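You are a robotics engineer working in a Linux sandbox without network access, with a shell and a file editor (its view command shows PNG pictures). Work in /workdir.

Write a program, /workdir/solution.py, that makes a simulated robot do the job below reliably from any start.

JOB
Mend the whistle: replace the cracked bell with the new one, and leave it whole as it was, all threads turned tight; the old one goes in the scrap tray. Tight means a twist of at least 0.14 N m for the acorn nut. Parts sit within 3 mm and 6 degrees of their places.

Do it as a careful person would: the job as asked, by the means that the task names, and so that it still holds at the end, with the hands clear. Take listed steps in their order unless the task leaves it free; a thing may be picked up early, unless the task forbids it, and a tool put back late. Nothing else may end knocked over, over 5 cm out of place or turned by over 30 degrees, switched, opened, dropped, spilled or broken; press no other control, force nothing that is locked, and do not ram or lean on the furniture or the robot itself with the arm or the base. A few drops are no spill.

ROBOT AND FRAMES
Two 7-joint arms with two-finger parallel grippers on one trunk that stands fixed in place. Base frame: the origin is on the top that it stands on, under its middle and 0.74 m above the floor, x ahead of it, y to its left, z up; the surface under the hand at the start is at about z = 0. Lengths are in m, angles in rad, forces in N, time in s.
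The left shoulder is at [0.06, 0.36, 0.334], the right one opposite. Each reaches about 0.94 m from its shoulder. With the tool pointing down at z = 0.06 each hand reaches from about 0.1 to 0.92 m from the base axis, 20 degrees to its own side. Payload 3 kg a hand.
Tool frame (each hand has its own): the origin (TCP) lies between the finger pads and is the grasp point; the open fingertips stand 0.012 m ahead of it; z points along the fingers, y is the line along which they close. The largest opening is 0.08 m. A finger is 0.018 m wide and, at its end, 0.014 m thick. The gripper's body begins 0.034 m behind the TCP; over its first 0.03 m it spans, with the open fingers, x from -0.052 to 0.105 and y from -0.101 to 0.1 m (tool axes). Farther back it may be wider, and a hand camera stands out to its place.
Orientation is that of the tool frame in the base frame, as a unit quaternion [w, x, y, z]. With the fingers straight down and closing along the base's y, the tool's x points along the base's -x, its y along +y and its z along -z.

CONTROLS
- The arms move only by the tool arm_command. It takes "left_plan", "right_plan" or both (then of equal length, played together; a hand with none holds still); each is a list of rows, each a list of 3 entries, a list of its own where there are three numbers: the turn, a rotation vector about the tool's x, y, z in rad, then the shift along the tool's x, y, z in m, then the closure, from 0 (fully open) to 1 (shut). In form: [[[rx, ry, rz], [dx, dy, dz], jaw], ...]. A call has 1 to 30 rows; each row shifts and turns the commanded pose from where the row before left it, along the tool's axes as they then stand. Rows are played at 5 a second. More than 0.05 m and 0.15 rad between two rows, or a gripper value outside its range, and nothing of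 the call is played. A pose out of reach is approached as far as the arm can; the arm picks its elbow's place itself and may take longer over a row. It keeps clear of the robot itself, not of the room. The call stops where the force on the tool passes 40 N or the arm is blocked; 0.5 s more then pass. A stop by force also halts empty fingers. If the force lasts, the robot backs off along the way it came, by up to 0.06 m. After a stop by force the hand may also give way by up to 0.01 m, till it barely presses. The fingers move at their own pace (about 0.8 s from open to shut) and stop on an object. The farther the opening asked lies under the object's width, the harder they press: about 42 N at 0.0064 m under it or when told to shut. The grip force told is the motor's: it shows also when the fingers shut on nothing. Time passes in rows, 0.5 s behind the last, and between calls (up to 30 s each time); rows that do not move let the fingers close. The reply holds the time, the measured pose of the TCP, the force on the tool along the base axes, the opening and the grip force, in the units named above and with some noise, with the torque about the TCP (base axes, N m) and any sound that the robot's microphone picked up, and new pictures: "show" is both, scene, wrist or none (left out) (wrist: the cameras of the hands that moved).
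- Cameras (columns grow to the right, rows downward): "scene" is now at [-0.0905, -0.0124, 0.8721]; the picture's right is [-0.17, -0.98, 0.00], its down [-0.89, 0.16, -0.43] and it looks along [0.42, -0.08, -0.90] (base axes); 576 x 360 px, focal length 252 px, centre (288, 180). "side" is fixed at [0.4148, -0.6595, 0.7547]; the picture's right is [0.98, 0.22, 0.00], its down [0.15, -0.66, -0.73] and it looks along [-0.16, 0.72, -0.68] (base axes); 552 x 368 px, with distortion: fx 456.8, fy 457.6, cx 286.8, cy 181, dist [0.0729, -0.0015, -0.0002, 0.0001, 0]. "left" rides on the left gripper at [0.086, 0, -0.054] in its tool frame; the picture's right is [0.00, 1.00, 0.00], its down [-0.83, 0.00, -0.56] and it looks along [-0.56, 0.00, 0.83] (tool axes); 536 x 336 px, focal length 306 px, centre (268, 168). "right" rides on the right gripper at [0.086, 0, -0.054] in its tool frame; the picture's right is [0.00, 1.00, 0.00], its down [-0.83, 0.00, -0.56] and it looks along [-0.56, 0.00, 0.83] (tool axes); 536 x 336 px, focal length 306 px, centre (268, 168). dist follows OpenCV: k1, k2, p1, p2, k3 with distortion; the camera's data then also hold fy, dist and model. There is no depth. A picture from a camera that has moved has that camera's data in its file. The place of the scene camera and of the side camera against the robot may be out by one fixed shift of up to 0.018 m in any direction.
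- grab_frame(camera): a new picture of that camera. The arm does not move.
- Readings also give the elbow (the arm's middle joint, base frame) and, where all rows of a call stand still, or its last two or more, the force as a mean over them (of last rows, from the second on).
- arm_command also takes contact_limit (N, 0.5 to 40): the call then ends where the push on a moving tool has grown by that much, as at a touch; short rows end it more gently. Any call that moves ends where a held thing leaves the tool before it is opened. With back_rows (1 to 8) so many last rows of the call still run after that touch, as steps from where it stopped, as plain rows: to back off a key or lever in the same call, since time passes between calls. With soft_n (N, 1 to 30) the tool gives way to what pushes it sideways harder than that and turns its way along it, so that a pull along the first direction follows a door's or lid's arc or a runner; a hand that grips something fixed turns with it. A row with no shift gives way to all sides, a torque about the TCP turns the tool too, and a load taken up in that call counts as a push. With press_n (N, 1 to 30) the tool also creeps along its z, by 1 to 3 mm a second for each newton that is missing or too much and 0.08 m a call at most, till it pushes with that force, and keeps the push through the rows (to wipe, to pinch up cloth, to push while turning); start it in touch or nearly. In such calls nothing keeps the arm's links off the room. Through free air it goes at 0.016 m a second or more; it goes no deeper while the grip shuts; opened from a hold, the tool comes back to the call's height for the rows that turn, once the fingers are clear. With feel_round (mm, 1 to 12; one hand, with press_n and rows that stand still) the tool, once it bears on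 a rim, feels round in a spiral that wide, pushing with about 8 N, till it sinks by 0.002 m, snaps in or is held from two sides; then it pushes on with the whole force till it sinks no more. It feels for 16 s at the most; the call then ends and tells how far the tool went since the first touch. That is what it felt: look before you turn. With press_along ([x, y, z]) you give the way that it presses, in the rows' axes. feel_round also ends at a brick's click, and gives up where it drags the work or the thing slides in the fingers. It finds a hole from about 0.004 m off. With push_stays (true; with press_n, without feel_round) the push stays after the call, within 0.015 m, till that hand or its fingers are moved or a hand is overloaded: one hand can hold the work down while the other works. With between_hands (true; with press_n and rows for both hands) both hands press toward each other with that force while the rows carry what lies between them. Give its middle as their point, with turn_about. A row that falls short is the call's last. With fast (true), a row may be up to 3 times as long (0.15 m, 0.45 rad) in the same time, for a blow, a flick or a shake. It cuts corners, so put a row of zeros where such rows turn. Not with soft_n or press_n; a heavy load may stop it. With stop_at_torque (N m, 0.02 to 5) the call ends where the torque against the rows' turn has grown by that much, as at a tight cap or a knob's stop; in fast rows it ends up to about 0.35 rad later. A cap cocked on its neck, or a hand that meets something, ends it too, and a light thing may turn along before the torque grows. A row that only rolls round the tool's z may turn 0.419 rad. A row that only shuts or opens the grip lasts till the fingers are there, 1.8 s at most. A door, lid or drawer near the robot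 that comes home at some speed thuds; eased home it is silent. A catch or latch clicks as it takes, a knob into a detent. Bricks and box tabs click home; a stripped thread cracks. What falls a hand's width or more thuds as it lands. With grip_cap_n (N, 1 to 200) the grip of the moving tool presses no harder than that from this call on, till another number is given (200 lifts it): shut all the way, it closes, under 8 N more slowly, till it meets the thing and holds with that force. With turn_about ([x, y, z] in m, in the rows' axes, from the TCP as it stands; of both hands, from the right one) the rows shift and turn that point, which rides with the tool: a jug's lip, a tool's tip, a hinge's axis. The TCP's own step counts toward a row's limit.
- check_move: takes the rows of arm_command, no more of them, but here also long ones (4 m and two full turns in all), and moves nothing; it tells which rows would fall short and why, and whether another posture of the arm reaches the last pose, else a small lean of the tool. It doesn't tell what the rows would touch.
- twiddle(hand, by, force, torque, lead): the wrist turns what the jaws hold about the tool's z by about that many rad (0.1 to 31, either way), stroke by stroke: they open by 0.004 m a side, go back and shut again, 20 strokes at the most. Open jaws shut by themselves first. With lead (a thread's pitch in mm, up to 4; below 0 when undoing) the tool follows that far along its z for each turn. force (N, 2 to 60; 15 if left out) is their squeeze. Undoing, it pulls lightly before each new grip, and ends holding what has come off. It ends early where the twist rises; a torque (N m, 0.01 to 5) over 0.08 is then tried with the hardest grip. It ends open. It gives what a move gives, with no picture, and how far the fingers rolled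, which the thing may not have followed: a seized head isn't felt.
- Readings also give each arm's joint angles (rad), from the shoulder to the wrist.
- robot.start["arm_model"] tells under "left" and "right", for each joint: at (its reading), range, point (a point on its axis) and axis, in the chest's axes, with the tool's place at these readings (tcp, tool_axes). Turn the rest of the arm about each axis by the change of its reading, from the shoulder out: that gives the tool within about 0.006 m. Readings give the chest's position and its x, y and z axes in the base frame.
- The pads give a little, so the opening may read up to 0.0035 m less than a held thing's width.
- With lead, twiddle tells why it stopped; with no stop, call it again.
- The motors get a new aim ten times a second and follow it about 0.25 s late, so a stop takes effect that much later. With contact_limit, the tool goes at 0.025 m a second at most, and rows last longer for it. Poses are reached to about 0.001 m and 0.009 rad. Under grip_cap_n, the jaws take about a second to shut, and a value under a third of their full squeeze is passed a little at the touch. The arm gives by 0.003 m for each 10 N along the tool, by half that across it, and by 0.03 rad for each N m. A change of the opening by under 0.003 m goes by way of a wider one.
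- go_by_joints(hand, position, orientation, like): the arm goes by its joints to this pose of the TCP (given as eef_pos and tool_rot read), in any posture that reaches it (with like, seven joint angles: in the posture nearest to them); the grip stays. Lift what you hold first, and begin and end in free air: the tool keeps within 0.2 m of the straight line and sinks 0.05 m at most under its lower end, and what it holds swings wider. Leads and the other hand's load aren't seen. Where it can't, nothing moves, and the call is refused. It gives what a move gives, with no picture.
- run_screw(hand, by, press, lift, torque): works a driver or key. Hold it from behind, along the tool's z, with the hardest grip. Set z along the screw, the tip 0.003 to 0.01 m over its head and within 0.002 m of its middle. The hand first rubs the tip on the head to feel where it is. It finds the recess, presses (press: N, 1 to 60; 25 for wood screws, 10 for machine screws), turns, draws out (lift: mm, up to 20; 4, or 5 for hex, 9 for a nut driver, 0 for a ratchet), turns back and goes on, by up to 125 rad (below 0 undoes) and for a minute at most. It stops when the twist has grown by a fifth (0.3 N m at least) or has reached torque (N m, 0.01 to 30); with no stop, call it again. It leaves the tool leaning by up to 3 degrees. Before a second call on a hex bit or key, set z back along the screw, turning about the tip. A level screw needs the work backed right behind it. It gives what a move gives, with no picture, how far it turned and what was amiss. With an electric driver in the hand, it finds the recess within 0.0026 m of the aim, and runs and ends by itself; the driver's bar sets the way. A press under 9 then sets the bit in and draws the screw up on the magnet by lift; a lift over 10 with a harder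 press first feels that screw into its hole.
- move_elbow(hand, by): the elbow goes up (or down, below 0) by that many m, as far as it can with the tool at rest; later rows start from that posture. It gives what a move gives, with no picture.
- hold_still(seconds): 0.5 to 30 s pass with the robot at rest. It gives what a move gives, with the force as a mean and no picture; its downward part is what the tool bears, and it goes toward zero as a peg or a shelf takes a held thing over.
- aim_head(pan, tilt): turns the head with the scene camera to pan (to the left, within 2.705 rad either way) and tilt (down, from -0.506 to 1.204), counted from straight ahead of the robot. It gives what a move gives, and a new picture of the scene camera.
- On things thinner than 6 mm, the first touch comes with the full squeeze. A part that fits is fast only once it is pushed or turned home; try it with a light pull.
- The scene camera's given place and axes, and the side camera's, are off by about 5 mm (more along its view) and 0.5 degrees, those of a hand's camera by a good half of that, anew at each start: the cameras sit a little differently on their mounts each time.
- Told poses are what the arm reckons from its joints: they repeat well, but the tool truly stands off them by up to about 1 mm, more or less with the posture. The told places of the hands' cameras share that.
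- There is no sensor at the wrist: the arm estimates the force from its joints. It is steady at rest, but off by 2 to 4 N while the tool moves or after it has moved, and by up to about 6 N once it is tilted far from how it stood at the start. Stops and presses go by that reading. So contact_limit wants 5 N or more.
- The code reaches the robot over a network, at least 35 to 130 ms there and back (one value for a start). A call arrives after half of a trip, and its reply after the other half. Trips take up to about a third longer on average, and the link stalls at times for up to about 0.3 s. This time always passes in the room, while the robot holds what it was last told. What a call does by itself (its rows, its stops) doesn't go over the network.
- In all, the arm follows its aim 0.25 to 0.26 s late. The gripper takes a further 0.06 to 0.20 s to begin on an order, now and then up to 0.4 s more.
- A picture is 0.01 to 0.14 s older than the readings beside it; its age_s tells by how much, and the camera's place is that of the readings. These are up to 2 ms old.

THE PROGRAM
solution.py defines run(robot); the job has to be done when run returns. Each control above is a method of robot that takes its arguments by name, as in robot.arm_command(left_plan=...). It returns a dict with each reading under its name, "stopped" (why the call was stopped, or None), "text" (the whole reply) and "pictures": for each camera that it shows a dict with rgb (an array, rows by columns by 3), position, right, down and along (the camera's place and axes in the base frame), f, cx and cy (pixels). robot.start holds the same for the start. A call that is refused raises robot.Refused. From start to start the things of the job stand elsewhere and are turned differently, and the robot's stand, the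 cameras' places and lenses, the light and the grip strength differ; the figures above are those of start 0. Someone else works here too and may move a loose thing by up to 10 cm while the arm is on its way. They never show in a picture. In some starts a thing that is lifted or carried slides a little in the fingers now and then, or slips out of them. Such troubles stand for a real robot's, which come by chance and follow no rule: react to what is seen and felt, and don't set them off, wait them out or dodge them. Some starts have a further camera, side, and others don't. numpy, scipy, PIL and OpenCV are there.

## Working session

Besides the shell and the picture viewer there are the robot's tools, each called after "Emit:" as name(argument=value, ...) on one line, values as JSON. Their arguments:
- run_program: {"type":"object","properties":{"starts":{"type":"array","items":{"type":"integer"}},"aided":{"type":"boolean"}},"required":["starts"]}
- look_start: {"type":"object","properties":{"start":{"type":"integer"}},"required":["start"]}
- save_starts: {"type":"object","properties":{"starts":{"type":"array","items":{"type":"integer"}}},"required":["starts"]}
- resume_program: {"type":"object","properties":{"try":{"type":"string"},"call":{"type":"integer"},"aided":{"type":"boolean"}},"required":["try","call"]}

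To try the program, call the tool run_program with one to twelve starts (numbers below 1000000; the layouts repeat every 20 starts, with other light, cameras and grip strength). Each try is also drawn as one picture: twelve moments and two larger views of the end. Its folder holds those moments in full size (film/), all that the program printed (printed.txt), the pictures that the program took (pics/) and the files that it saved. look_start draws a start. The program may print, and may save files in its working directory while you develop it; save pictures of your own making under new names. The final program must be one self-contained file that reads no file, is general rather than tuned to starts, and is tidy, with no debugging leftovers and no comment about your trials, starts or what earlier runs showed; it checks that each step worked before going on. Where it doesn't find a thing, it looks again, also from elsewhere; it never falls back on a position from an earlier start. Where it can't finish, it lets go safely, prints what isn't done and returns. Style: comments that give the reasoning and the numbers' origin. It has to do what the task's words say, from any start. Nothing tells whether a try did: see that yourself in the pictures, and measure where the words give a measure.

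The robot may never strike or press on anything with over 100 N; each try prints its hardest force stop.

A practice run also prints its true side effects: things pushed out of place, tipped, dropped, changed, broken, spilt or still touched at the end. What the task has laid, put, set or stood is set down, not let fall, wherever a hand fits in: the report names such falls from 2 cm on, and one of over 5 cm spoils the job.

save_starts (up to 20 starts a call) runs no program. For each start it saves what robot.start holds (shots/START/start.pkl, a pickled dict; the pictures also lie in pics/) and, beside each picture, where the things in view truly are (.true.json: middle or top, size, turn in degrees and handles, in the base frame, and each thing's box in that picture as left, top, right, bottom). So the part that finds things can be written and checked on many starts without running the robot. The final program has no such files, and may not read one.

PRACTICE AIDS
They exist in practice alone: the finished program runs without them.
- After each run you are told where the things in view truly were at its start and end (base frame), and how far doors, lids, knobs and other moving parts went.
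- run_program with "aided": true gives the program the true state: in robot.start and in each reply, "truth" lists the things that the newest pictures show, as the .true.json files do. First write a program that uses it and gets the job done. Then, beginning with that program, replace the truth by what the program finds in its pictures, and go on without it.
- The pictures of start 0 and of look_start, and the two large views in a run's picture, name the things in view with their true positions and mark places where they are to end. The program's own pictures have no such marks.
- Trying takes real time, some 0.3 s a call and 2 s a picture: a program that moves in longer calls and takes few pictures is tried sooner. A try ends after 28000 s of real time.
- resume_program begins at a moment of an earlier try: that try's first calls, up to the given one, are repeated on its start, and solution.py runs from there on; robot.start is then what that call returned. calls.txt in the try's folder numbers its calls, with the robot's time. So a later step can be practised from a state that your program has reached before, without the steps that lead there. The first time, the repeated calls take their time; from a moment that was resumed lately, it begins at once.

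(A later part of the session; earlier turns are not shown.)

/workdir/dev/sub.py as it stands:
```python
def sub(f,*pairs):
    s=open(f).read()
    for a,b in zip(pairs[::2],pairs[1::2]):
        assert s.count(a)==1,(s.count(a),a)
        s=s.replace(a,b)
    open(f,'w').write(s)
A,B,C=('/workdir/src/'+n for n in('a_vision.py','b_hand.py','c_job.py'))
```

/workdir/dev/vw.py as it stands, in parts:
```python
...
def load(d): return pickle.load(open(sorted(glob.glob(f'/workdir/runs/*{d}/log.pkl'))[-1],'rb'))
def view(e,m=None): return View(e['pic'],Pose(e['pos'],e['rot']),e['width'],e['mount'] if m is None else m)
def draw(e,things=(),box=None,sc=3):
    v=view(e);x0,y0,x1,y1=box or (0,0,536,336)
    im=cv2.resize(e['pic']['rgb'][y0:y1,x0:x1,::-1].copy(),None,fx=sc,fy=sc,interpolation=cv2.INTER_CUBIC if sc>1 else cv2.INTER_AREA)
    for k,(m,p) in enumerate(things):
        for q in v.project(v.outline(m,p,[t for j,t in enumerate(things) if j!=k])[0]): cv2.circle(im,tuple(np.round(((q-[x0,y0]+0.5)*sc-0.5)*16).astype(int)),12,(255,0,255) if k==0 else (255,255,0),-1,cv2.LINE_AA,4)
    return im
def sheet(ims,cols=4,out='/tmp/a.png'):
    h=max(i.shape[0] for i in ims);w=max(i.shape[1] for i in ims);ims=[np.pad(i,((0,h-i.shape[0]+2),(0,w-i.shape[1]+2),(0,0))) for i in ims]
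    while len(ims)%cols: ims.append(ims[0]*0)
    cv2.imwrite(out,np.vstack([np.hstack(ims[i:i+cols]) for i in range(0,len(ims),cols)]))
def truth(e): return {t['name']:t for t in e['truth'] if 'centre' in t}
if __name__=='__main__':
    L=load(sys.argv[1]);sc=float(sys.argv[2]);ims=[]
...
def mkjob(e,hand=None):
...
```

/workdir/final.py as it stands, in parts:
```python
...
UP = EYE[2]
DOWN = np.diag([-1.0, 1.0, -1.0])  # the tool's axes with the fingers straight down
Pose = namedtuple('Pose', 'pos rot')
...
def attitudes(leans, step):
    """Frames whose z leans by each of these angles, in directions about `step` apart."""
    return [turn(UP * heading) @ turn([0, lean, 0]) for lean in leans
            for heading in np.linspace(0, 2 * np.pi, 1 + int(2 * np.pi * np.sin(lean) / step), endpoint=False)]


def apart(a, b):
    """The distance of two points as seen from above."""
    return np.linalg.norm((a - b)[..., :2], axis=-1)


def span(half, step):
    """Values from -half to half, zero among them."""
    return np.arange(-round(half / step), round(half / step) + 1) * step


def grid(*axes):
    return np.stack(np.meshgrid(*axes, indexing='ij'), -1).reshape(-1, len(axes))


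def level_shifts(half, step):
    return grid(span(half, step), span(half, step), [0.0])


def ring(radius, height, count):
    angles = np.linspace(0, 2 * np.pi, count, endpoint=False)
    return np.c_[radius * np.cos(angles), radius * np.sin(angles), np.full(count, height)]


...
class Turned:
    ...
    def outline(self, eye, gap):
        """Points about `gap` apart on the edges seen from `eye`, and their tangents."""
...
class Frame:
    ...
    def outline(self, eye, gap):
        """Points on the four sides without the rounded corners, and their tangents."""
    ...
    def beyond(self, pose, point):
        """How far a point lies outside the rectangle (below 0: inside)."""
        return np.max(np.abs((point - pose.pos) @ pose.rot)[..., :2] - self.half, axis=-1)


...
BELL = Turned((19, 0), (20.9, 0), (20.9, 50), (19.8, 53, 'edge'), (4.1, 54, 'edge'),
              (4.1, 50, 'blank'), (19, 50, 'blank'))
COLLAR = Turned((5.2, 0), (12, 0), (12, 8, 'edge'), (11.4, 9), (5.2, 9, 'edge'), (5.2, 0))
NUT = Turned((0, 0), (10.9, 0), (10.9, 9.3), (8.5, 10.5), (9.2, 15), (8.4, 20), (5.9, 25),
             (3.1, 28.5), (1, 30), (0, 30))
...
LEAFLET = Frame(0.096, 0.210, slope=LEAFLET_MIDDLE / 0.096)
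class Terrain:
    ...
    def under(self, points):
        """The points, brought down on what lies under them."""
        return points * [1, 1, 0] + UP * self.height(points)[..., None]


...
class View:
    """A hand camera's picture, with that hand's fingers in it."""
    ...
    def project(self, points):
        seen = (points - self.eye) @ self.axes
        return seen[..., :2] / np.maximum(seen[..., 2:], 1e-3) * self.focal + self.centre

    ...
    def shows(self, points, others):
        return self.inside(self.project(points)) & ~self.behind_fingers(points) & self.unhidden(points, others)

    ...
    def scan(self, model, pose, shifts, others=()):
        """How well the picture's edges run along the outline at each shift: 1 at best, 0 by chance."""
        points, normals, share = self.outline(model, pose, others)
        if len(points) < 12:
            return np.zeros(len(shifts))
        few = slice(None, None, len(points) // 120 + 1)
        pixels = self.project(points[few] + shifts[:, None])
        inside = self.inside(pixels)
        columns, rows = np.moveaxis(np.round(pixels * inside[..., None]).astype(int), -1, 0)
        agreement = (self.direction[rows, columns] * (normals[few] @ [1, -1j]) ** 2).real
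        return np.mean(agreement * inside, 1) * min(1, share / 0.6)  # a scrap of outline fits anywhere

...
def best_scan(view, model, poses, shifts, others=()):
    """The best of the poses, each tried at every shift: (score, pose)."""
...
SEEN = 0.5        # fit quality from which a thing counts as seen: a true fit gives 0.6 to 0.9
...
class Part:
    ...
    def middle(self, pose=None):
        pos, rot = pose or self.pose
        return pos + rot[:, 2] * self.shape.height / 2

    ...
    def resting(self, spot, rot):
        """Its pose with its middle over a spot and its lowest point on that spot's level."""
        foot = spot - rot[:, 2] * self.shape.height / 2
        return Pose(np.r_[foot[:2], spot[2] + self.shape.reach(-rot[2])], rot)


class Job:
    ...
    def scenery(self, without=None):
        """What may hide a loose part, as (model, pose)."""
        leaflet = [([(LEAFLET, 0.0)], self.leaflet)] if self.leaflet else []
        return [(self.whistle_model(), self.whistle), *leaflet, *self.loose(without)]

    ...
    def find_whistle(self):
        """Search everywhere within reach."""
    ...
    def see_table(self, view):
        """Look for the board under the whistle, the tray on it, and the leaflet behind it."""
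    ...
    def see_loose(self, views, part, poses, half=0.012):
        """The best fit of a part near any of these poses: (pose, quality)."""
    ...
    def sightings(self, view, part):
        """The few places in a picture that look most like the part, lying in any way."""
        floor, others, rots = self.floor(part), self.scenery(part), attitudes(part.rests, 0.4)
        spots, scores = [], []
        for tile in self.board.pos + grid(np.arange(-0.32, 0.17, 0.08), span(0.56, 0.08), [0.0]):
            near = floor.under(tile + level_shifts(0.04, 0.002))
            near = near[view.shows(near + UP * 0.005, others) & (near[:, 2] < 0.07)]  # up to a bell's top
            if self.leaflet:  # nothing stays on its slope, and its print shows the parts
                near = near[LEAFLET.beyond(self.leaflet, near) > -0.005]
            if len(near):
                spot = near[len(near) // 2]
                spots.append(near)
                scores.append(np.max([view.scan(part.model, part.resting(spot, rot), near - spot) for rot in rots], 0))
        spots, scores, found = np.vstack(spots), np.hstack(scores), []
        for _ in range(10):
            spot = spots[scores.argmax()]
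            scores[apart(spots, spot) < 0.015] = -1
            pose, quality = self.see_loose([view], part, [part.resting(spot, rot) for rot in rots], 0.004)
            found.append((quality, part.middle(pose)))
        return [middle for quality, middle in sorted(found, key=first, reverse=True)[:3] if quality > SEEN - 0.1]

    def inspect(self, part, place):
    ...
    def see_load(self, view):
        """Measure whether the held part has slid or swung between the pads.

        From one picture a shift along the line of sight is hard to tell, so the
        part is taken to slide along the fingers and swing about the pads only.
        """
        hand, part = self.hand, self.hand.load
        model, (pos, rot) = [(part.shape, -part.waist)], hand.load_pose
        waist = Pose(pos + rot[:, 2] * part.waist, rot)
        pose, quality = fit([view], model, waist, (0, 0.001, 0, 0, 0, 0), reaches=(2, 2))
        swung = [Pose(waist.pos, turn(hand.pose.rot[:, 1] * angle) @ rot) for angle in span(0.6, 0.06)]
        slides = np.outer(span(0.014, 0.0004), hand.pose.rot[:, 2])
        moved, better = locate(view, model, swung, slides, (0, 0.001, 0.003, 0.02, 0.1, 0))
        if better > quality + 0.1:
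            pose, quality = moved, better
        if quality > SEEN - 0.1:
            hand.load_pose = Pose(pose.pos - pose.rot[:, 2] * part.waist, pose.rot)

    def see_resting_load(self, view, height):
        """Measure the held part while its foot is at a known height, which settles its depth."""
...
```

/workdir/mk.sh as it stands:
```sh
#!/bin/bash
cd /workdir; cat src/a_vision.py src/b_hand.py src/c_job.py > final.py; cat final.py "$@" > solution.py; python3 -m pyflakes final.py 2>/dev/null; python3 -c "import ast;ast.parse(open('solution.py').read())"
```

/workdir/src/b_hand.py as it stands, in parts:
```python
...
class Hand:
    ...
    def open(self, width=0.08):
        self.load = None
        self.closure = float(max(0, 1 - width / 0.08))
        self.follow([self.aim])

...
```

Emit:
run_program(starts=[130,131,133,134,135,136,137,138], aided=true)

```text
start 130: the program ran to its end; ended at 943 s after 674 calls; force stops 0; side effects: none; picture: runs/048_start130/film.png
truly, at the start (base frame, m): new bell middle [0.211, 0.24, 0.036], turned 125.0 degrees; lock collar middle [0.26, 0.07, 0.147], turned -90.0 degrees; acorn nut middle [0.26, 0.07, 0.167], turned -90.0 degrees; cracked bell middle [0.26, 0.07, 0.116], turned -90.0 degrees; scrap tray top [0.25, -0.08, 0.013], turned 90.0 degrees; leaflet middle [0.511, 0.142, 0.133], turned -91.0 degrees
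truly, at the end (base frame, m): new bell middle [0.258, 0.077, 0.116], turned 105.0 degrees; lock collar middle [0.258, 0.077, 0.147], turned -88.0 degrees; acorn nut middle [0.258, 0.077, 0.167], turned 1.0 degrees; cracked bell middle [0.251, -0.078, 0.04], turned -67.0 degrees; scrap tray top [0.25, -0.079, 0.013], turned 90.0 degrees; leaflet middle [0.511, 0.142, 0.133], turned -91.0 degrees
Trouble: test drop of the acorn nut.
The whistle is mended.

start 131: the program ran to its end; ended at 8326 s after 3720 calls; force stops 0; side effects: none; picture: runs/048_start131/film.png
truly, at the start (base frame, m): new bell middle [0.281, 0.283, 0.036], turned -159.0 degrees; lock collar middle [0.36, 0.12, 0.147], turned -90.0 degrees; acorn nut middle [0.36, 0.12, 0.167], turned -90.0 degrees; cracked bell middle [0.36, 0.12, 0.116], turned -90.0 degrees; scrap tray top [0.35, -0.03, 0.013], turned 90.0 degrees; leaflet middle [0.593, 0.022, 0.133], turned -93.0 degrees; whistle body middle [0.36, 0.119, 0.085], turned -90.0 degrees; scrap tray middle [0.35, -0.03, 0.023], turned -90.0 degrees; whistle board middle [0.35, 0.12, 0.005], turned -90.0 degrees
truly, at the end (base frame, m): new bell middle [0.36, 0.119, 0.116], turned 178.0 degrees; lock collar middle [0.365, 0.222, 0.021], turned -45.0 degrees; acorn nut middle [0.38, 0.239, 0.024], turned -123.0 degrees; cracked bell middle [0.349, -0.03, 0.04], turned -67.0 degrees; scrap tray top [0.35, -0.03, 0.013], turned 90.0 degrees
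Trouble: the lock collar slipped out of the fingers.
Trouble: test drop of the lock collar.
Trouble: the lock collar was not found.
Trouble: the lock collar was not found.
Trouble: the lock collar was not found.
Trouble: the lock collar was not found.
Trouble: the lock collar is not where it was.
Trouble: the lock collar was not found.
Trouble: the lock collar was not found.
Trouble: the lock collar was not found.
Trouble: the lock collar was not found.
Trouble: the lock collar is not where it was.
Trouble: the lock collar was not found.
Trouble: the lock collar was not found.
Trouble: the lock collar was not found.
Trouble: the lock collar was not found.
Trouble: the lock collar was not found.
Trouble: the lock collar was not found.
Trouble: the lock collar was not found.
Trouble: the lock collar was not found.
Not done: the lock collar is not fitted; the acorn nut is not fitted; the acorn nut is not tightened.

start 133: the program ran to its end; ended at 1388 s after 884 calls; force stops 0; side effects: none; picture: runs/048_start133/film.png
truly, at the start (base frame, m): new bell middle [0.268, 0.256, 0.036], turned 159.0 degrees; lock collar middle [0.21, 0.07, 0.147], turned -90.0 degrees; acorn nut middle [0.21, 0.07, 0.167], turned -90.0 degrees; cracked bell middle [0.21, 0.07, 0.116], turned -90.0 degrees; scrap tray top [0.2, -0.08, 0.013], turned 90.0 degrees; leaflet middle [0.43, 0.178, 0.133], turned -93.0 degrees; whistle body middle [0.21, 0.069, 0.085], turned -90.0 degrees
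truly, at the end (base frame, m): new bell middle [0.21, 0.067, 0.116], turned 130.0 degrees; lock collar middle [0.21, 0.067, 0.147], turned 70.0 degrees; acorn nut middle [0.21, 0.067, 0.167], turned -46.0 degrees; cracked bell middle [0.2, -0.08, 0.04], turned -67.0 degrees; scrap tray top [0.2, -0.08, 0.013], turned 90.0 degrees; leaflet middle [0.43, 0.178, 0.133], turned -93.0 degrees
Trouble: the lock collar slipped out of the fingers.
Trouble: test drop of the lock collar.
Trouble: test drop of the lock collar.
Trouble: the lock collar is not where it was.
Trouble: the left hand stopped 25 mm short of its aim.
The whistle is mended.

start 134: the program ran to its end; ended at 987 s after 676 calls; force stops 0; side effects: none; picture: runs/048_start134/film.png
truly, at the start (base frame, m): new bell middle [0.224, 0.23, 0.036], turned 146.0 degrees; lock collar middle [0.26, 0.07, 0.147], turned -90.0 degrees; acorn nut middle [0.26, 0.07, 0.167], turned -90.0 degrees; cracked bell middle [0.26, 0.07, 0.116], turned -90.0 degrees; scrap tray top [0.25, -0.08, 0.013], turned 90.0 degrees; leaflet middle [0.481, 0.079, 0.133], turned -93.0 degrees
truly, at the end (base frame, m): new bell middle [0.258, 0.068, 0.116], turned 120.0 degrees; lock collar middle [0.258, 0.068, 0.147], turned -46.0 degrees; acorn nut middle [0.258, 0.068, 0.167], turned -45.0 degrees; cracked bell middle [0.25, -0.08, 0.04], turned -67.0 degrees; scrap tray top [0.25, -0.08, 0.013], turned 90.0 degrees
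Trouble: test drop of the acorn nut.
Trouble: test drop of the lock collar.
The whistle is mended.

start 135: the program ran to its end; ended at 1117 s after 735 calls; force stops 0; side effects: none; picture: runs/048_start135/film.png
truly, at the start (base frame, m): new bell middle [0.303, 0.24, 0.036], turned 79.0 degrees; lock collar middle [0.26, 0.07, 0.147], turned -90.0 degrees; acorn nut middle [0.26, 0.07, 0.167], turned -90.0 degrees; cracked bell middle [0.26, 0.07, 0.116], turned -90.0 degrees; scrap tray top [0.25, -0.08, 0.013], turned 90.0 degrees; leaflet middle [0.517, -0.037, 0.133], turned -91.0 degrees
truly, at the end (base frame, m): new bell middle [0.262, 0.07, 0.116], turned 50.0 degrees; acorn nut middle [0.261, 0.07, 0.167], turned -68.0 degrees; cracked bell middle [0.249, -0.079, 0.04], turned -146.0 degrees; scrap tray top [0.25, -0.079, 0.013], turned 90.0 degrees
Trouble: test drop of the cracked bell.
Trouble: test drop of the cracked bell.
Trouble: the lock collar is not where it was.
The whistle is mended.

start 136: the program ran to its end; ended at 1059 s after 742 calls; force stops 0; side effects: none; picture: runs/048_start136/film.png
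truly, at the start (base frame, m): new bell middle [0.224, 0.187, 0.036], turned -13.0 degrees; lock collar middle [0.26, 0.07, 0.147], turned -90.0 degrees; acorn nut middle [0.26, 0.07, 0.167], turned -90.0 degrees; cracked bell middle [0.26, 0.07, 0.116], turned -90.0 degrees; scrap tray top [0.25, -0.08, 0.013], turned 90.0 degrees; leaflet middle [0.517, 0.062, 0.133], turned -88.0 degrees; scrap tray middle [0.25, -0.08, 0.023], turned -90.0 degrees
truly, at the end (base frame, m): new bell middle [0.255, 0.074, 0.116], turned -72.0 degrees; lock collar middle [0.255, 0.074, 0.147], turned 110.0 degrees; acorn nut middle [0.255, 0.073, 0.167], turned 5.0 degrees; cracked bell middle [0.25, -0.079, 0.04], turned -112.0 degrees; scrap tray top [0.25, -0.08, 0.013], turned 90.0 degrees
Trouble: test drop of the lock collar.
Trouble: the lock collar slipped out of the fingers.
Trouble: the lock collar slipped out of the fingers.
Trouble: test drop of the cracked bell.
The whistle is mended.

start 137: the program ran to its end; ended at 788 s after 607 calls; force stops 0; side effects: none; picture: runs/048_start137/film.png
truly, at the start (base frame, m): new bell middle [0.233, 0.224, 0.036], turned 81.0 degrees; lock collar middle [0.21, 0.07, 0.147], turned -90.0 degrees; acorn nut middle [0.21, 0.07, 0.167], turned -90.0 degrees; cracked bell middle [0.21, 0.07, 0.116], turned -90.0 degrees; scrap tray top [0.2, -0.08, 0.013], turned 90.0 degrees; leaflet middle [0.465, 0.143, 0.133], turned -92.0 degrees
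truly, at the end (base frame, m): new bell middle [0.211, 0.068, 0.116], turned 56.0 degrees; lock collar middle [0.211, 0.068, 0.147], turned -105.0 degrees; acorn nut middle [0.211, 0.068, 0.167], turned 101.0 degrees; cracked bell middle [0.201, -0.079, 0.04], turned -67.0 degrees
The whistle is mended.

start 138: the program ran to its end; ended at 3439 s after 1942 calls; force stops 0; side effects: none; picture: runs/048_start138/film.png
truly, at the start (base frame, m): new bell middle [0.316, 0.064, 0.036], turned -131.0 degrees; lock collar middle [0.31, -0.03, 0.147], turned -90.0 degrees; acorn nut middle [0.31, -0.03, 0.167], turned -90.0 degrees; cracked bell middle [0.31, -0.03, 0.116], turned -90.0 degrees; scrap tray top [0.3, -0.18, 0.013], turned 90.0 degrees; leaflet middle [0.544, 0.067, 0.133], turned -96.0 degrees
truly, at the end (base frame, m): new bell middle [0.305, -0.031, 0.116], turned -104.0 degrees; lock collar middle [0.305, -0.031, 0.147], turned -96.0 degrees; acorn nut middle [0.305, -0.032, 0.167], turned 17.0 degrees; cracked bell middle [0.3, -0.179, 0.04], turned -74.0 degrees; scrap tray top [0.3, -0.18, 0.013], turned 90.0 degrees
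Trouble: test drop of the cracked bell.
Trouble: the cracked bell was not found.
Trouble: the cracked bell was not found.
Trouble: the cracked bell was not found.
Trouble: the cracked bell was not found.
Trouble: the cracked bell is not where it was.
Trouble: the right hand stopped 152 mm short of its aim.
Trouble: test drop of the lock collar.
The whistle is mended.
```

```bash
cd /workdir; grep "test drop\|left the tool" runs/048*/dbg.txt | grep -v "put_\|set_down\|thread_on\|pick_" | sed 's/   */ /g; s/runs.048_//; s/.dbg.txt//' | cut -c1-80; echo; grep "fit.*\(inspect\|measured\) lock" runs/048_start131/dbg.txt | sed 's/   */ /g' | awk '$8>0.42' | cut -c1-110 | head -14; echo; grep "fit.*\(inspect\|measured\) cracked" runs/048_start138/dbg.txt | sed 's/   */ /g' | awk '$8>0.4' | cut -c1-110 | head; grep "lock collar q" runs/048_start135/dbg.txt | tail -2 | sed 's/   */ /g'
```

```text
start130:544 ! test drop acorn nut [311.1 177.2 190.6]
start131:343 stop [380.8 314.3 89.7] stopped in row 6 (right hand): the held thi
start131:614 ! test drop lock collar [370.6 229.9 245.5]
start133:556 stop [273.9 113.9 244.7] stopped in row 7 (right hand): the held th
start133:684 ! test drop lock collar [272.3 160.9 44.7]
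start133:805 ! test drop lock collar [268.3 155.8 245.2]
start134:318 ! test drop acorn nut [323.9 174.4 161.8]
start134:453 ! test drop lock collar [174.7 39.4 79.5]
start135:450 ! test drop cracked bell [250.5 -78.7 193.7]
start135:562 ! test drop cracked bell [253.4 -68.3 112.6]
start136:364 ! test drop lock collar [260.9 71.6 178.4]
start136:437 stop [212.8 63. 245.6] stopped in row 3 (left hand): the held thing
start136:537 stop [175.4 55.2 240.9] stopped in row 1 (right hand): the held thi
start136:622 ! test drop cracked bell [262.1 71.2 208.1]
start138:408 ! test drop cracked bell [ 303.1 -120.8 245.6]
start138:3041 ! test drop lock collar [223.3 91.2 218.4]

446 fit #49 inspect lock collar q 0.83 [379.8 312.4 13.5] err [-1.2 -1.6 -0.5] tilt 0/0
830 fit #81 inspect lock collar q 0.47 [419.1 -17.1 21.5] err [ 54.1 -239.1 0.5] tilt 84/90
852 fit #83 inspect lock collar q 0.45 [419.1 -43.9 21.7] err [ 54.1 -265.9 0.7] tilt 85/90
1314 fit #116 inspect lock collar q 0.46 [408.6 7.5 28. ] err [ 43.6 -214.5 7. ] tilt 91/90
1797 fit #147 inspect lock collar q 0.49 [401.8 20. 26. ] err [ 36.8 -202. 5. ] tilt 91/90
2270 fit #181 inspect lock collar q 0.51 [401.5 20.1 25.4] err [ 36.5 -201.9 4.4] tilt 91/90
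2480 fit #193 inspect lock collar q 0.45 [409. 12.1 24.7] err [ 44. -209.9 3.7] tilt 92/90
3067 fit #228 inspect lock collar q 0.46 [408.9 12.2 24.7] err [ 43.9 -209.8 3.7] tilt 91/90
4364 fit #313 inspect lock collar q 0.55 [409.6 -45.6 24.6] err [ 44.6 -267.6 3.6] tilt 93/90
4616 fit #328 inspect lock collar q 0.47 [415.1 -61.9 21. ] err [ 50.1 -283.9 0. ] tilt 79/90
5047 fit #356 inspect lock collar q 0.43 [407.9 12.1 26.3] err [ 42.9 -209.9 5.3] tilt 89/90
6585 fit #457 inspect lock collar q 0.49 [409.6 10.6 23.8] err [ 44.6 -211.4 2.8] tilt 92/90
7988 fit #549 inspect lock collar q 0.45 [409. 12.1 24.9] err [ 44. -209.9 3.9] tilt 92/90

511 fit #54 inspect cracked bell q 0.41 [ 267.1 -147.6 38. ] err [-153.9 -28.6 11. ] tilt 88/180
592 fit #59 inspect cracked bell q 0.44 [ 421. -119.5 27. ] err [ 0. -0.5 0. ] tilt 180/180
1046 fit #82 inspect cracked bell q 0.45 [ 421. -119.5 27. ] err [ 0. -0.5 0. ] tilt 180/180
1198 fit #90 inspect cracked bell q 0.42 [ 423.7 -115.6 26.2] err [ 2.7 3.4 -0.8] tilt 168/180
1524 fit #108 inspect cracked bell q 0.50 [ 421. -119.1 27. ] err [ 0. -0.1 0. ] tilt 180/180
1996 fit #137 inspect cracked bell q 0.49 [ 419.7 -118.9 27. ] err [-1.3 0.1 0. ] tilt 180/180
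2552 fit #171 inspect cracked bell q 0.53 [ 419.6 -119.1 27. ] err [-1.4 -0.1 0. ] tilt 180/180
2622 fit #176 inspect cracked bell q 0.52 [ 419.5 -118.9 27. ] err [-1.5 0.1 0. ] tilt 180/180
2722 fit #181 inspect cracked bell q 0.75 [286.8 151.1 36. ] err [-0.2 0.1 -0. ] tilt 180/180
2803 fit #186 inspect cracked bell q 0.76 [270.7 149.5 29.8] err [-0.3 -0.5 -0.2] tilt 89/90
822 fit #81 has_followed lock collar q 0.74 [260.3 70.7 147.4] err [ 0.3 -0.3 -0.6] tilt 1/0
827 fit #82 see_on_stem lock collar q 0.84 [260. 70.7 148.1] err [-0. -0.3 0.1] tilt 0/0
```

```bash
cd /workdir && grep "sightings lock" runs/048_start131/dbg.txt | sed 's/   */ /g' | awk '$1>614 && $1<1100' | python3 -c "
import sys,re
for l in sys.stdin:
    e=[float(x) for x in re.search(r'err \[(.*)\]',l)[1].split()]
    if abs(e[0])+abs(e[1])<40: print(l.strip()[:110])
" | head; cat > /tmp/v.py <<'E'
import sys;sys.path.insert(0,'/workdir/dev')
from vw import *
L=load('048_start131');ims=[]
ks=[k for k,e in enumerate(L) if e['tag']=='lookouts' and k>60][:4]
for k in ks:
    e=L[k];t=truth(e).get('lock collar');print(k,t and (t['centre'],t['tilt'],t['yaw']))
    c=np.array([.365,.222,.021]);p=view(e).project(c[None])[0].astype(int);r=35
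    ims.append(draw(e,[],(max(p[0]-r,0),max(p[1]-r,0),max(p[0]+r,10),max(p[1]+r,10)),sc=130/r))
L=load('048_start138')
for k in (58,59):
    e=L[k];c=np.array([.421,-.119,.027]);p=view(e).project(c[None])[0].astype(int);r=80
    ims.append(draw(e,[([(BELL,0)],Pose(c+UP*.027,DOWN))],(max(p[0]-r,0),max(p[1]-r,0),p[0]+r,p[1]+r),sc=130/r))
sheet(ims,6)
E
python3 /tmp/v.py
```

```text
65 ([0.365, 0.222, 0.021], 90, -45.0)
72 ([0.365, 0.222, 0.021], 90, -45.0)
79 ([0.365, 0.222, 0.021], 90, -45.0)
84 ([0.365, 0.222, 0.021], 90, -45.0)
```

View /tmp/a.png

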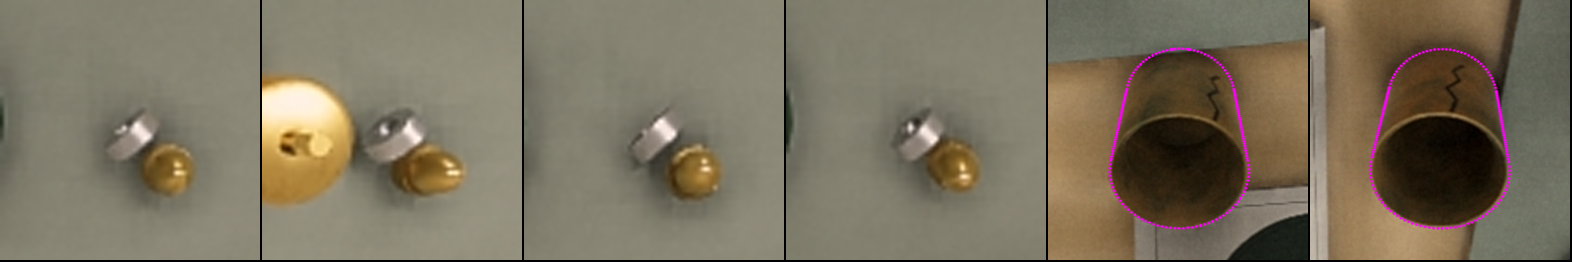

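```bash
cd /workdir && nproc && cat > dev/sight.py <<'E'
import sys;sys.path.insert(0,'/workdir/dev')
from vw import *
import multiprocessing as mp,os
cv2.setNumThreads(1)
def cases():
    out=[];seen=set()
    for f in sorted(glob.glob('/workdir/runs/0[34]*/log.pkl')):
        if int(f.split('/')[-2][:3])<37: continue
        for k,e in enumerate(pickle.load(open(f,'rb'))):
            if e['tag']!='lookouts' or 'state' not in e or not e['truth']: continue
            n=e['state']['part'];t=truth(e).get(n)
            if not t or e['state']['parts'][n] is not None or t['centre'][2]>0.1 or t['centre'][2]<0: continue
            key=(f,n,tuple(np.round(t['centre'],2)),tuple(np.round(e['pos'],2)))
            if key in seen or (n=='new bell' and k<12 and len(seen)%4): continue
            seen.add(key);out.append((f.split('/')[-2],k,e))
    return out
def raw(c):
    name,k,e=c;j=mkjob(e);v=view(e);part=next(p for p in j.parts if p.name==e['state']['part']);t=truth(e)[part.name]
    floor, others, rots = j.floor(part), j.scenery(part), attitudes(part.rests, 0.4)
    spots, scores = [], []
    for tile in j.board.pos + grid(np.arange(-0.32, 0.17, 0.08), span(0.56, 0.08), [0.0]):
        near = floor.under(tile + level_shifts(0.04, 0.002))
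        near = near[v.shows(near + UP * 0.005, others) & (near[:, 2] < 0.07)]
        if j.leaflet: near = near[LEAFLET.beyond(j.leaflet, near) > -0.005]
        if len(near):
            spot = near[len(near) // 2];spots.append(near)
            scores.append(np.max([v.scan(part.model, part.resting(spot, rot), near - spot) for rot in rots], 0))
    return name,k,e,np.vstack(spots).astype('f4'),np.hstack(scores).astype('f4')
if __name__=='__main__':
    C=cases();print(len(C))
    with mp.Pool(os.cpu_count()) as p: R=p.map(raw,C,1)
    pickle.dump(R,open('/tmp/sight.pkl','wb'))
E
time OMP_NUM_THREADS=1 OPENBLAS_NUM_THREADS=1 python3 dev/sight.py
```

```text
2
108
real	5m59.774s
user	11m44.726s
sys	0m2.424s
```

```bash
cd /workdir && ls -la /tmp/sight.pkl && cat > dev/sight2.py <<'E'
import sys;sys.path.insert(0,'/workdir/dev')
from vw import *
R=pickle.load(open('/tmp/sight.pkl','rb'))
def lab(v,px):
    h=px.shape
    px=np.float32(px.reshape(-1,h[-2],2));o=[cv2.remap(v.lab,px[i:i+30000],None,cv2.INTER_LINEAR,borderMode=cv2.BORDER_REPLICATE) for i in range(0,len(px),30000)]
    return np.concatenate(o)
def blob(v,shape,spots,q):
    size=np.hypot(shape.radius,shape.height/2);small=min(shape.radius,max(shape.height/2,0.008))
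    mid=spots+UP*small
    px=v.project(mid);sc=v.focal[0]/((mid-v.eye)@v.axes[:,2])
    inner=lab(v,px[:,None]+sc[:,None,None]*np.vstack([ring(small*.6,0,8),ring(small*.2,0,3)])[:,:2]).mean(1)
    outer=lab(v,px[:,None]+sc[:,None,None]*ring(size+0.005,0,12)[:,:2])
    return np.quantile(np.linalg.norm(outer-inner[:,None],axis=2),q,axis=1),inner,np.median(outer,1)
def rank(spots,s,c):
    s=s.copy()
    for k in range(30):
        p=spots[s.argmax()]
        if apart(p,c)<0.012: return k
        s[apart(spots,p)<0.015]=-1
    return 30
import collections
T=collections.defaultdict(list)
for name,k,e,spots,s in R:
    n=e['state']['part'];t=truth(e)[n];c=np.array(t['centre']);shape={'acorn nut':NUT,'lock collar':COLLAR}.get(n,BELL)
    if apart(spots,c).min()>0.004: continue
    keep=s>0.1;spots,s=spots[keep],s[keep]
    if not len(s) or apart(spots,c).min()>0.006: print('weak',name,k);continue
    v=view(e);row=[rank(spots,s,c)]
    for q in (0.1,0.25):
        b,inner,outer=blob(v,shape,spots,q);red=inner[:,1]/1.5>30
        for h in (5,12): row.append(rank(spots,s*b/(b+h)*~red,c))
    row.append(rank(spots,s*~red,c))
    near=apart(spots,c)<0.003
    T[n,'up' if t['tilt']<20 else 'inv' if t['tilt']>160 else 'lie'].append(row)
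    if max(row[1:5])>5: print(name,k,n,t['centre'],t['tilt'],row,'s %.2f'%s[near].max() if near.any() else '',b[near].max() if near.any() else '')
for k,r in T.items():
    r=np.array(r);print(k,len(r),'top1',(r<1).mean(0),'top3',(r<3).mean(0),'top10',(r<10).mean(0))
E
time python3 dev/sight2.py
```

```text
-rw-r--r-- 1 agent agent 193369043 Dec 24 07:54 /tmp/sight.pkl
039_start4 92 lock collar [0.419, 0.208, 0.014] 0 [0, 0, 4, 0, 9, 0] s 0.78 11.067148
044_start111 45 lock collar [0.398, 0.289, 0.014] 0 [0, 0, 5, 0, 7, 0] s 0.82 12.802693
044_start111 52 lock collar [0.398, 0.289, 0.014] 0 [0, 4, 9, 5, 18, 0] s 0.82 9.171654
048_start131 65 lock collar [0.365, 0.222, 0.021] 90 [30, 24, 29, 30, 30, 29] s 0.55 18.950043
048_start131 72 lock collar [0.365, 0.222, 0.021] 90 [30, 30, 30, 30, 30, 30] s 0.55 9.663453
048_start131 79 lock collar [0.365, 0.222, 0.021] 90 [30, 30, 30, 30, 30, 30] s 0.45 19.038937
048_start131 84 lock collar [0.365, 0.222, 0.021] 90 [30, 15, 17, 30, 30, 30] s 0.52 16.407145
048_start131 112 lock collar [0.365, 0.222, 0.021] 90 [30, 30, 30, 30, 30, 30] s 0.45 19.832993
048_start131 130 lock collar [0.365, 0.222, 0.021] 90 [30, 30, 30, 30, 30, 30] s 0.40 14.943038
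048_start133 73 lock collar [0.272, 0.16, 0.014] 180 [0, 0, 3, 1, 8, 0] s 0.74 10.530205
048_start133 90 lock collar [0.269, 0.156, 0.014] 180 [0, 4, 7, 8, 16, 0] s 0.76 10.270119
('new bell', 'up') 9 top1 [1. 1. 1. 1. 1. 1.] top3 [1. 1. 1. 1. 1. 1.] top10 [1. 1. 1. 1. 1. 1.]
('acorn nut', 'lie') 33 top1 [0.85 0.88 0.88 0.91 0.85 0.85] top3 [1. 1. 1. 1. 1. 1.] top10 [1. 1. 1. 1. 1. 1.]
('acorn nut', 'up') 24 top1 [0.79 0.75 0.67 0.75 0.75 0.83] top3 [1.   1.   1.   1.   0.92 1.  ] top10 [1. 1. 1. 1. 1. 1.]
('lock collar', 'up') 12 top1 [1.   0.83 0.5  0.92 0.25 1.  ] top3 [1.   0.92 0.67 0.92 0.58 1.  ] top10 [1.   1.   1.   1.   0.92 1.  ]
('cracked bell', 'lie') 6 top1 [0.17 0.5  0.5  0.33 0.33 0.17] top3 [1. 1. 1. 1. 1. 1.] top10 [1. 1. 1. 1. 1. 1.]
('lock collar', 'inv') 3 top1 [1.   0.67 0.   0.33 0.   1.  ] top3 [1.   0.67 0.33 0.67 0.33 1.  ] top10 [1.   1.   1.   1.   0.67 1.  ]
('lock collar', 'lie') 6 top1 [0. 0. 0. 0. 0. 0.] top3 [0. 0. 0. 0. 0. 0.] top10 [0. 0. 0. 0. 0. 0.]
('cracked bell', 'up') 2 top1 [1. 1. 1. 1. 1. 1.] top3 [1. 1. 1. 1. 1. 1.] top10 [1. 1. 1. 1. 1. 1.]
('cracked bell', 'inv') 6 top1 [1.   0.83 0.67 0.83 0.83 1.  ] top3 [1. 1. 1. 1. 1. 1.] top10 [1. 1. 1. 1. 1. 1.]
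real	0m14.091s
user	0m14.195s
sys	0m0.639s
```

```bash
cd /workdir && cat > /tmp/q.py <<'E'
import sys;sys.path.insert(0,'/workdir/dev')
from vw import *
R=[r for r in pickle.load(open('/tmp/sight.pkl','rb')) if r[0]=='048_start131' and r[1] in(65,72,79)]
ims=[]
for name,k,e,spots,s in R:
    j=mkjob(e);v=view(e);part=j.collar;s=s.copy();im=draw(e,[],sc=1);pk=[]
    for i in range(30):
        p=spots[s.argmax()];pk.append(s.max());s[apart(spots,p)<0.015]=-1
        cv2.circle(im,tuple(v.project(p[None]+UP*.012)[0].astype(int)),8,(255,0,255) if i<10 else (255,255,0),1)
    ims.append(im);c=np.array([.365,.222,.009])
    for st in (0.4,0.2,0.1):
        b=best_scan(v,part.model,[part.resting(c,r) for r in attitudes([np.pi/2],st)],level_shifts(.003,.002 if st>.15 else .0005),j.scenery(part));print(k,st,'%.2f'%b[0],end=' | ')
    print(j.see_loose([v],part,[part.resting(c,r) for r in attitudes(part.rests,.4)],.004)[1],np.round(pk[::5],2))
sheet(ims,3)
E
python3 /tmp/q.py
```

```text
65 0.4 0.53 | 65 0.2 0.53 | 65 0.1 0.57 | 0.5349740431980884 [0.74 0.63 0.6  0.59 0.58 0.57]
72 0.4 0.55 | 72 0.2 0.55 | 72 0.1 0.60 | 0.643157457863843 [0.76 0.71 0.63 0.6  0.59 0.58]
79 0.4 0.46 | 79 0.2 0.46 | 79 0.1 0.49 | 0.7209412425756454 [0.83 0.8  0.74 0.73 0.73 0.71]
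```

View /tmp/a.png

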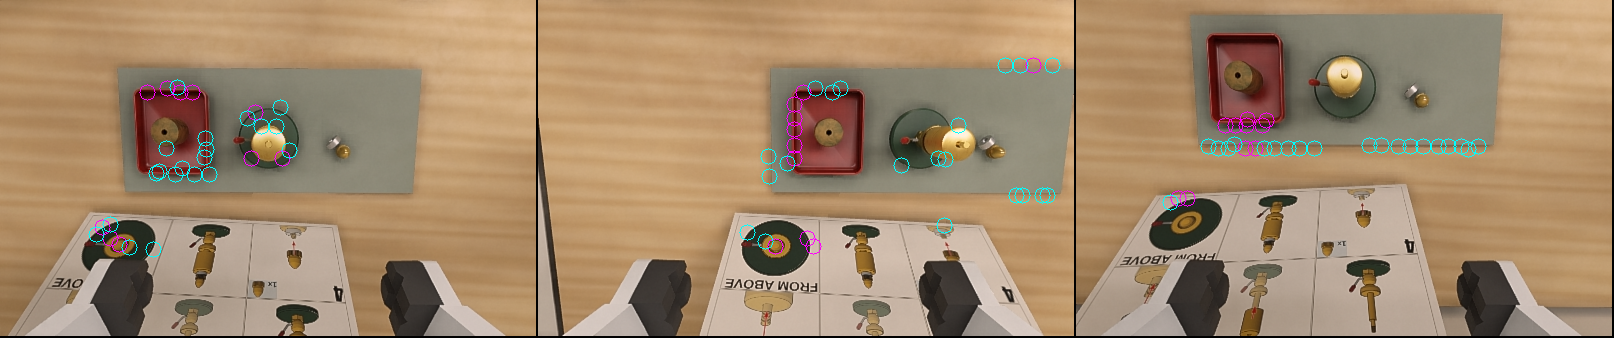

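```bash
cd /workdir && grep -H "see_frame leaflet" runs/04[348]*/dbg.txt | sed 's/   */ /g; s/runs.//; s/.dbg.txt//' | awk '!s[substr($1,1,12)]++ {printf "%s %s; ",substr($1,10,3),$7}'; echo; cat > /tmp/q.py <<'E'
import sys;sys.path.insert(0,'/workdir/dev')
from vw import *
import sight,final,collections,multiprocessing as mp
def scan(self, model, pose, shifts, others=()):
    points, normals, share = self.outline(model, pose, others)
    if len(points) < 12: return np.zeros(len(shifts))
    few = slice(None, None, len(points) // 120 + 1)
    pixels = self.project(points[few] + shifts[:, None])
    inside = self.inside(pixels)
    columns, rows = np.moveaxis(np.round(pixels * inside[..., None]).astype(int), -1, 0)
    t=(normals[few] @ [1, -1j]) ** 2;t=t-t.mean();t=t/np.sqrt(np.mean(abs(t)**2))
    return np.mean((self.direction[rows, columns] * t).real * inside, 1) * min(1, share / 0.6)
View.scan=scan
def rank(spots,s,c):
    s=s.copy()
    for k in range(30):
        p=spots[s.argmax()]
        if apart(p,c)<0.012: return k
        s[apart(spots,p)<0.015]=-1
    return 30
def go(r):
    name,k,e,spots,s=r;n=e['state']['part'];t=truth(e)[n];c=np.array(t['centre'])
    _,_,_,sp,s2=sight.raw((name,k,e))
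    return (n,'up' if t['tilt']<20 else 'inv' if t['tilt']>160 else 'lie'),rank(spots,s,c),rank(sp,s2,c)
R=[r for r in pickle.load(open('/tmp/sight.pkl','rb')) if apart(r[3],np.array(truth(r[2])[r[2]['state']['part']]['centre'])).min()<0.004]
R=[r for i,r in enumerate(R) if r[0]=='048_start131' or 'cracked' in r[2]['state']['part'] and i%2 or i%5==0]
with mp.Pool(2) as p: O=p.map(go,R,1)
T=collections.defaultdict(list)
for k,a,b in O:T[k].append((a,b))
for k,v in T.items():print(k,v)
E
time OMP_NUM_THREADS=1 OPENBLAS_NUM_THREADS=1 python3 /tmp/q.py
```

```text
100 0.74; 101 0.73; 102 0.83; 103 0.80; 104 0.78; 105 0.79; 106 0.77; 107 0.84; 108 0.82; 109 0.87; 110 0.78; 111 0.67; 112 0.78; 113 0.82; 130 0.75; 131 0.67; 133 0.81; 134 0.85; 135 0.79; 136 0.83; 137 0.71; 138 0.79; 
('new bell', 'up') [(0, 0), (0, 0), (0, 0)]
('acorn nut', 'lie') [(0, 0), (0, 0), (1, 0), (0, 0), (0, 0), (0, 0)]
('acorn nut', 'up') [(0, 0), (2, 1), (0, 0), (1, 1)]
('cracked bell', 'lie') [(1, 1), (0, 0), (2, 2)]
('lock collar', 'up') [(0, 0), (0, 0), (0, 0)]
('lock collar', 'lie') [(30, 2), (30, 1), (30, 2), (30, 1), (30, 10), (30, 2)]
('lock collar', 'inv') [(0, 0)]
('cracked bell', 'up') [(0, 0)]
('cracked bell', 'inv') [(0, 0), (0, 0), (0, 0)]
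real	1m40.032s
user	3m17.259s
sys	0m0.354s
```

```bash
cd /workdir && cat > /tmp/e.py <<'E'
import sys;sys.path.insert(0,'/workdir/dev')
from sub import *
sub(A,'''        agreement = (self.direction[rows, columns] * (normals[few] @ [1, -1j]) ** 2).real
''','''        # Less its mean, the pattern gives nothing for a straight line, however well that matches one side.
        pattern = (normals[few] @ [1, -1j]) ** 2
        pattern = (pattern - pattern.mean()) / (pattern.std() + 0.01)
        agreement = (self.direction[rows, columns] * pattern).real
''')
sub(C,'''            spot = spots[scores.argmax()]
            scores[''','''            score, spot = scores.max(), spots[scores.argmax()]
            scores[''','''            found.append((quality, part.middle(pose)))
        return [middle for quality, middle in sorted(found, key=first, reverse=True)[:3] if quality > SEEN - 0.1]
''','''            if quality > SEEN - 0.1:
                found.append((score + quality, part.middle(pose)))
        return [middle for _, middle in sorted(found, key=first, reverse=True)[:3]]
''')
E
python3 /tmp/e.py; ./mk.sh dev/probe.py; cat > dev/reg.py <<'E'
import sys;sys.path.insert(0,'/workdir/dev')
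from vw import *
import multiprocessing as mp
cv2.setNumThreads(1)
def go(f):
    L=pickle.load(open(f,'rb'));e=next(e for e in L if 'state' in e);j=mkjob(e);W=j.whistle
    ls=[x for x in L if x['tag']=='lookouts'];T={}
    for x in L[:10]:T.update(truth(x))
    j.board=j.tray=j.leaflet=None;j.new.pose=None
    j.lookouts=lambda:iter([view(ls[0])]);j.find_whistle();o='W %s'%((j.whistle.pos-W.pos)[:2]*1e3).round()
    j.whistle=W;j.see_table(view(ls[1]))
    for k,n in(('board','whistle board'),('tray','scrap tray'),('leaflet','leaflet')):
        p=getattr(j,k);o+=' %s %s'%(k[0],p and ((p.pos-T[n]['centre'])[:2]*1e3).round())
    return f.split('/')[-2][9:]+' '+o+' old l %s'%((e['state']['leaflet'][0]-T['leaflet']['centre'])[:2]*1e3).round()
with mp.Pool(2) as p: print('\n'.join(p.map(go,sorted(glob.glob('/workdir/runs/04[348]*/log.pkl')),1)))
E
time OMP_NUM_THREADS=1 python3 dev/reg.py
```

```text
100 W [-1. -0.] b [2. 1.] t [1. 1.] l [3. 3.] old l [3. 3.]
101 W [-2.  4.] b [-0.  1.] t [-0.  1.] l [ 1. -2.] old l [ 1. -1.]
102 W [-2. -2.] b [ 1. -0.] t [-0.  0.] l [ 3. -7.] old l [ 3. -7.]
103 W [-2.  2.] b [-0. -0.] t [0. 1.] l [ 0. -3.] old l [ 0. -3.]
104 W [-4.  5.] b [1. 1.] t [0. 2.] l None old l [-30.  11.]
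105 W [-1. -2.] b [-0.  1.] t [-1.  1.] l [ 1. -4.] old l [-36. -69.]
106 W [-0. -2.] b [ 1. -0.] t [1. 1.] l [6. 1.] old l [ 3. -1.]
107 W [-1.  1.] b [-0.  0.] t [-0.  2.] l [125. 106.] old l [ 0. -2.]
108 W [ 1. -5.] b [0. 2.] t [1. 2.] l [1. 3.] old l [1. 0.]
109 W [2. 3.] b [-0. -0.] t [-0.  1.] l [1. 1.] old l [1. 1.]
110 W [-4.  2.] b [-0. -0.] t [1. 1.] l [ 1. -2.] old l [ 1. -1.]
111 W [-2.  1.] b [0. 0.] t [-0.  1.] l [  9. 143.] old l [  9. 143.]
112 W [-2.  1.] b [-0.  1.] t [-0.  1.] l [1. 3.] old l [1. 3.]
113 W [2. 1.] b [ 0. -1.] t [-1.  0.] l [-0. -4.] old l [-0. -5.]
130 W [-1. -5.] b [-1.  2.] t [-0.  2.] l [-0. -1.] old l [-0. -1.]
131 W [ 3. -0.] b [-0. -1.] t [-1. -0.] l [  8. 142.] old l [  8. 142.]
133 W [ 7. -0.] b [-0. -0.] t [-0.  1.] l [-1. -2.] old l [-1. -2.]
134 W [ 0. -3.] b [ 0. -1.] t [ 0. -0.] l [ 1. -5.] old l [ 1. -5.]
135 W [ 0. -2.] b [ 0. -0.] t [0. 1.] l [ 2. -6.] old l [ 2. -6.]
136 W [ 3. -1.] b [1. 1.] t [1. 2.] l [ 2. -2.] old l [ 2. -2.]
137 W [ 2. -3.] b [ 2. -1.] t [1. 1.] l [2. 2.] old l [2. 2.]
138 W [-2. -2.] b [-0. -0.] t [-1.  0.] l [2. 2.] old l [3. 6.]
real	1m12.817s
user	2m8.151s
sys	0m13.628s
```

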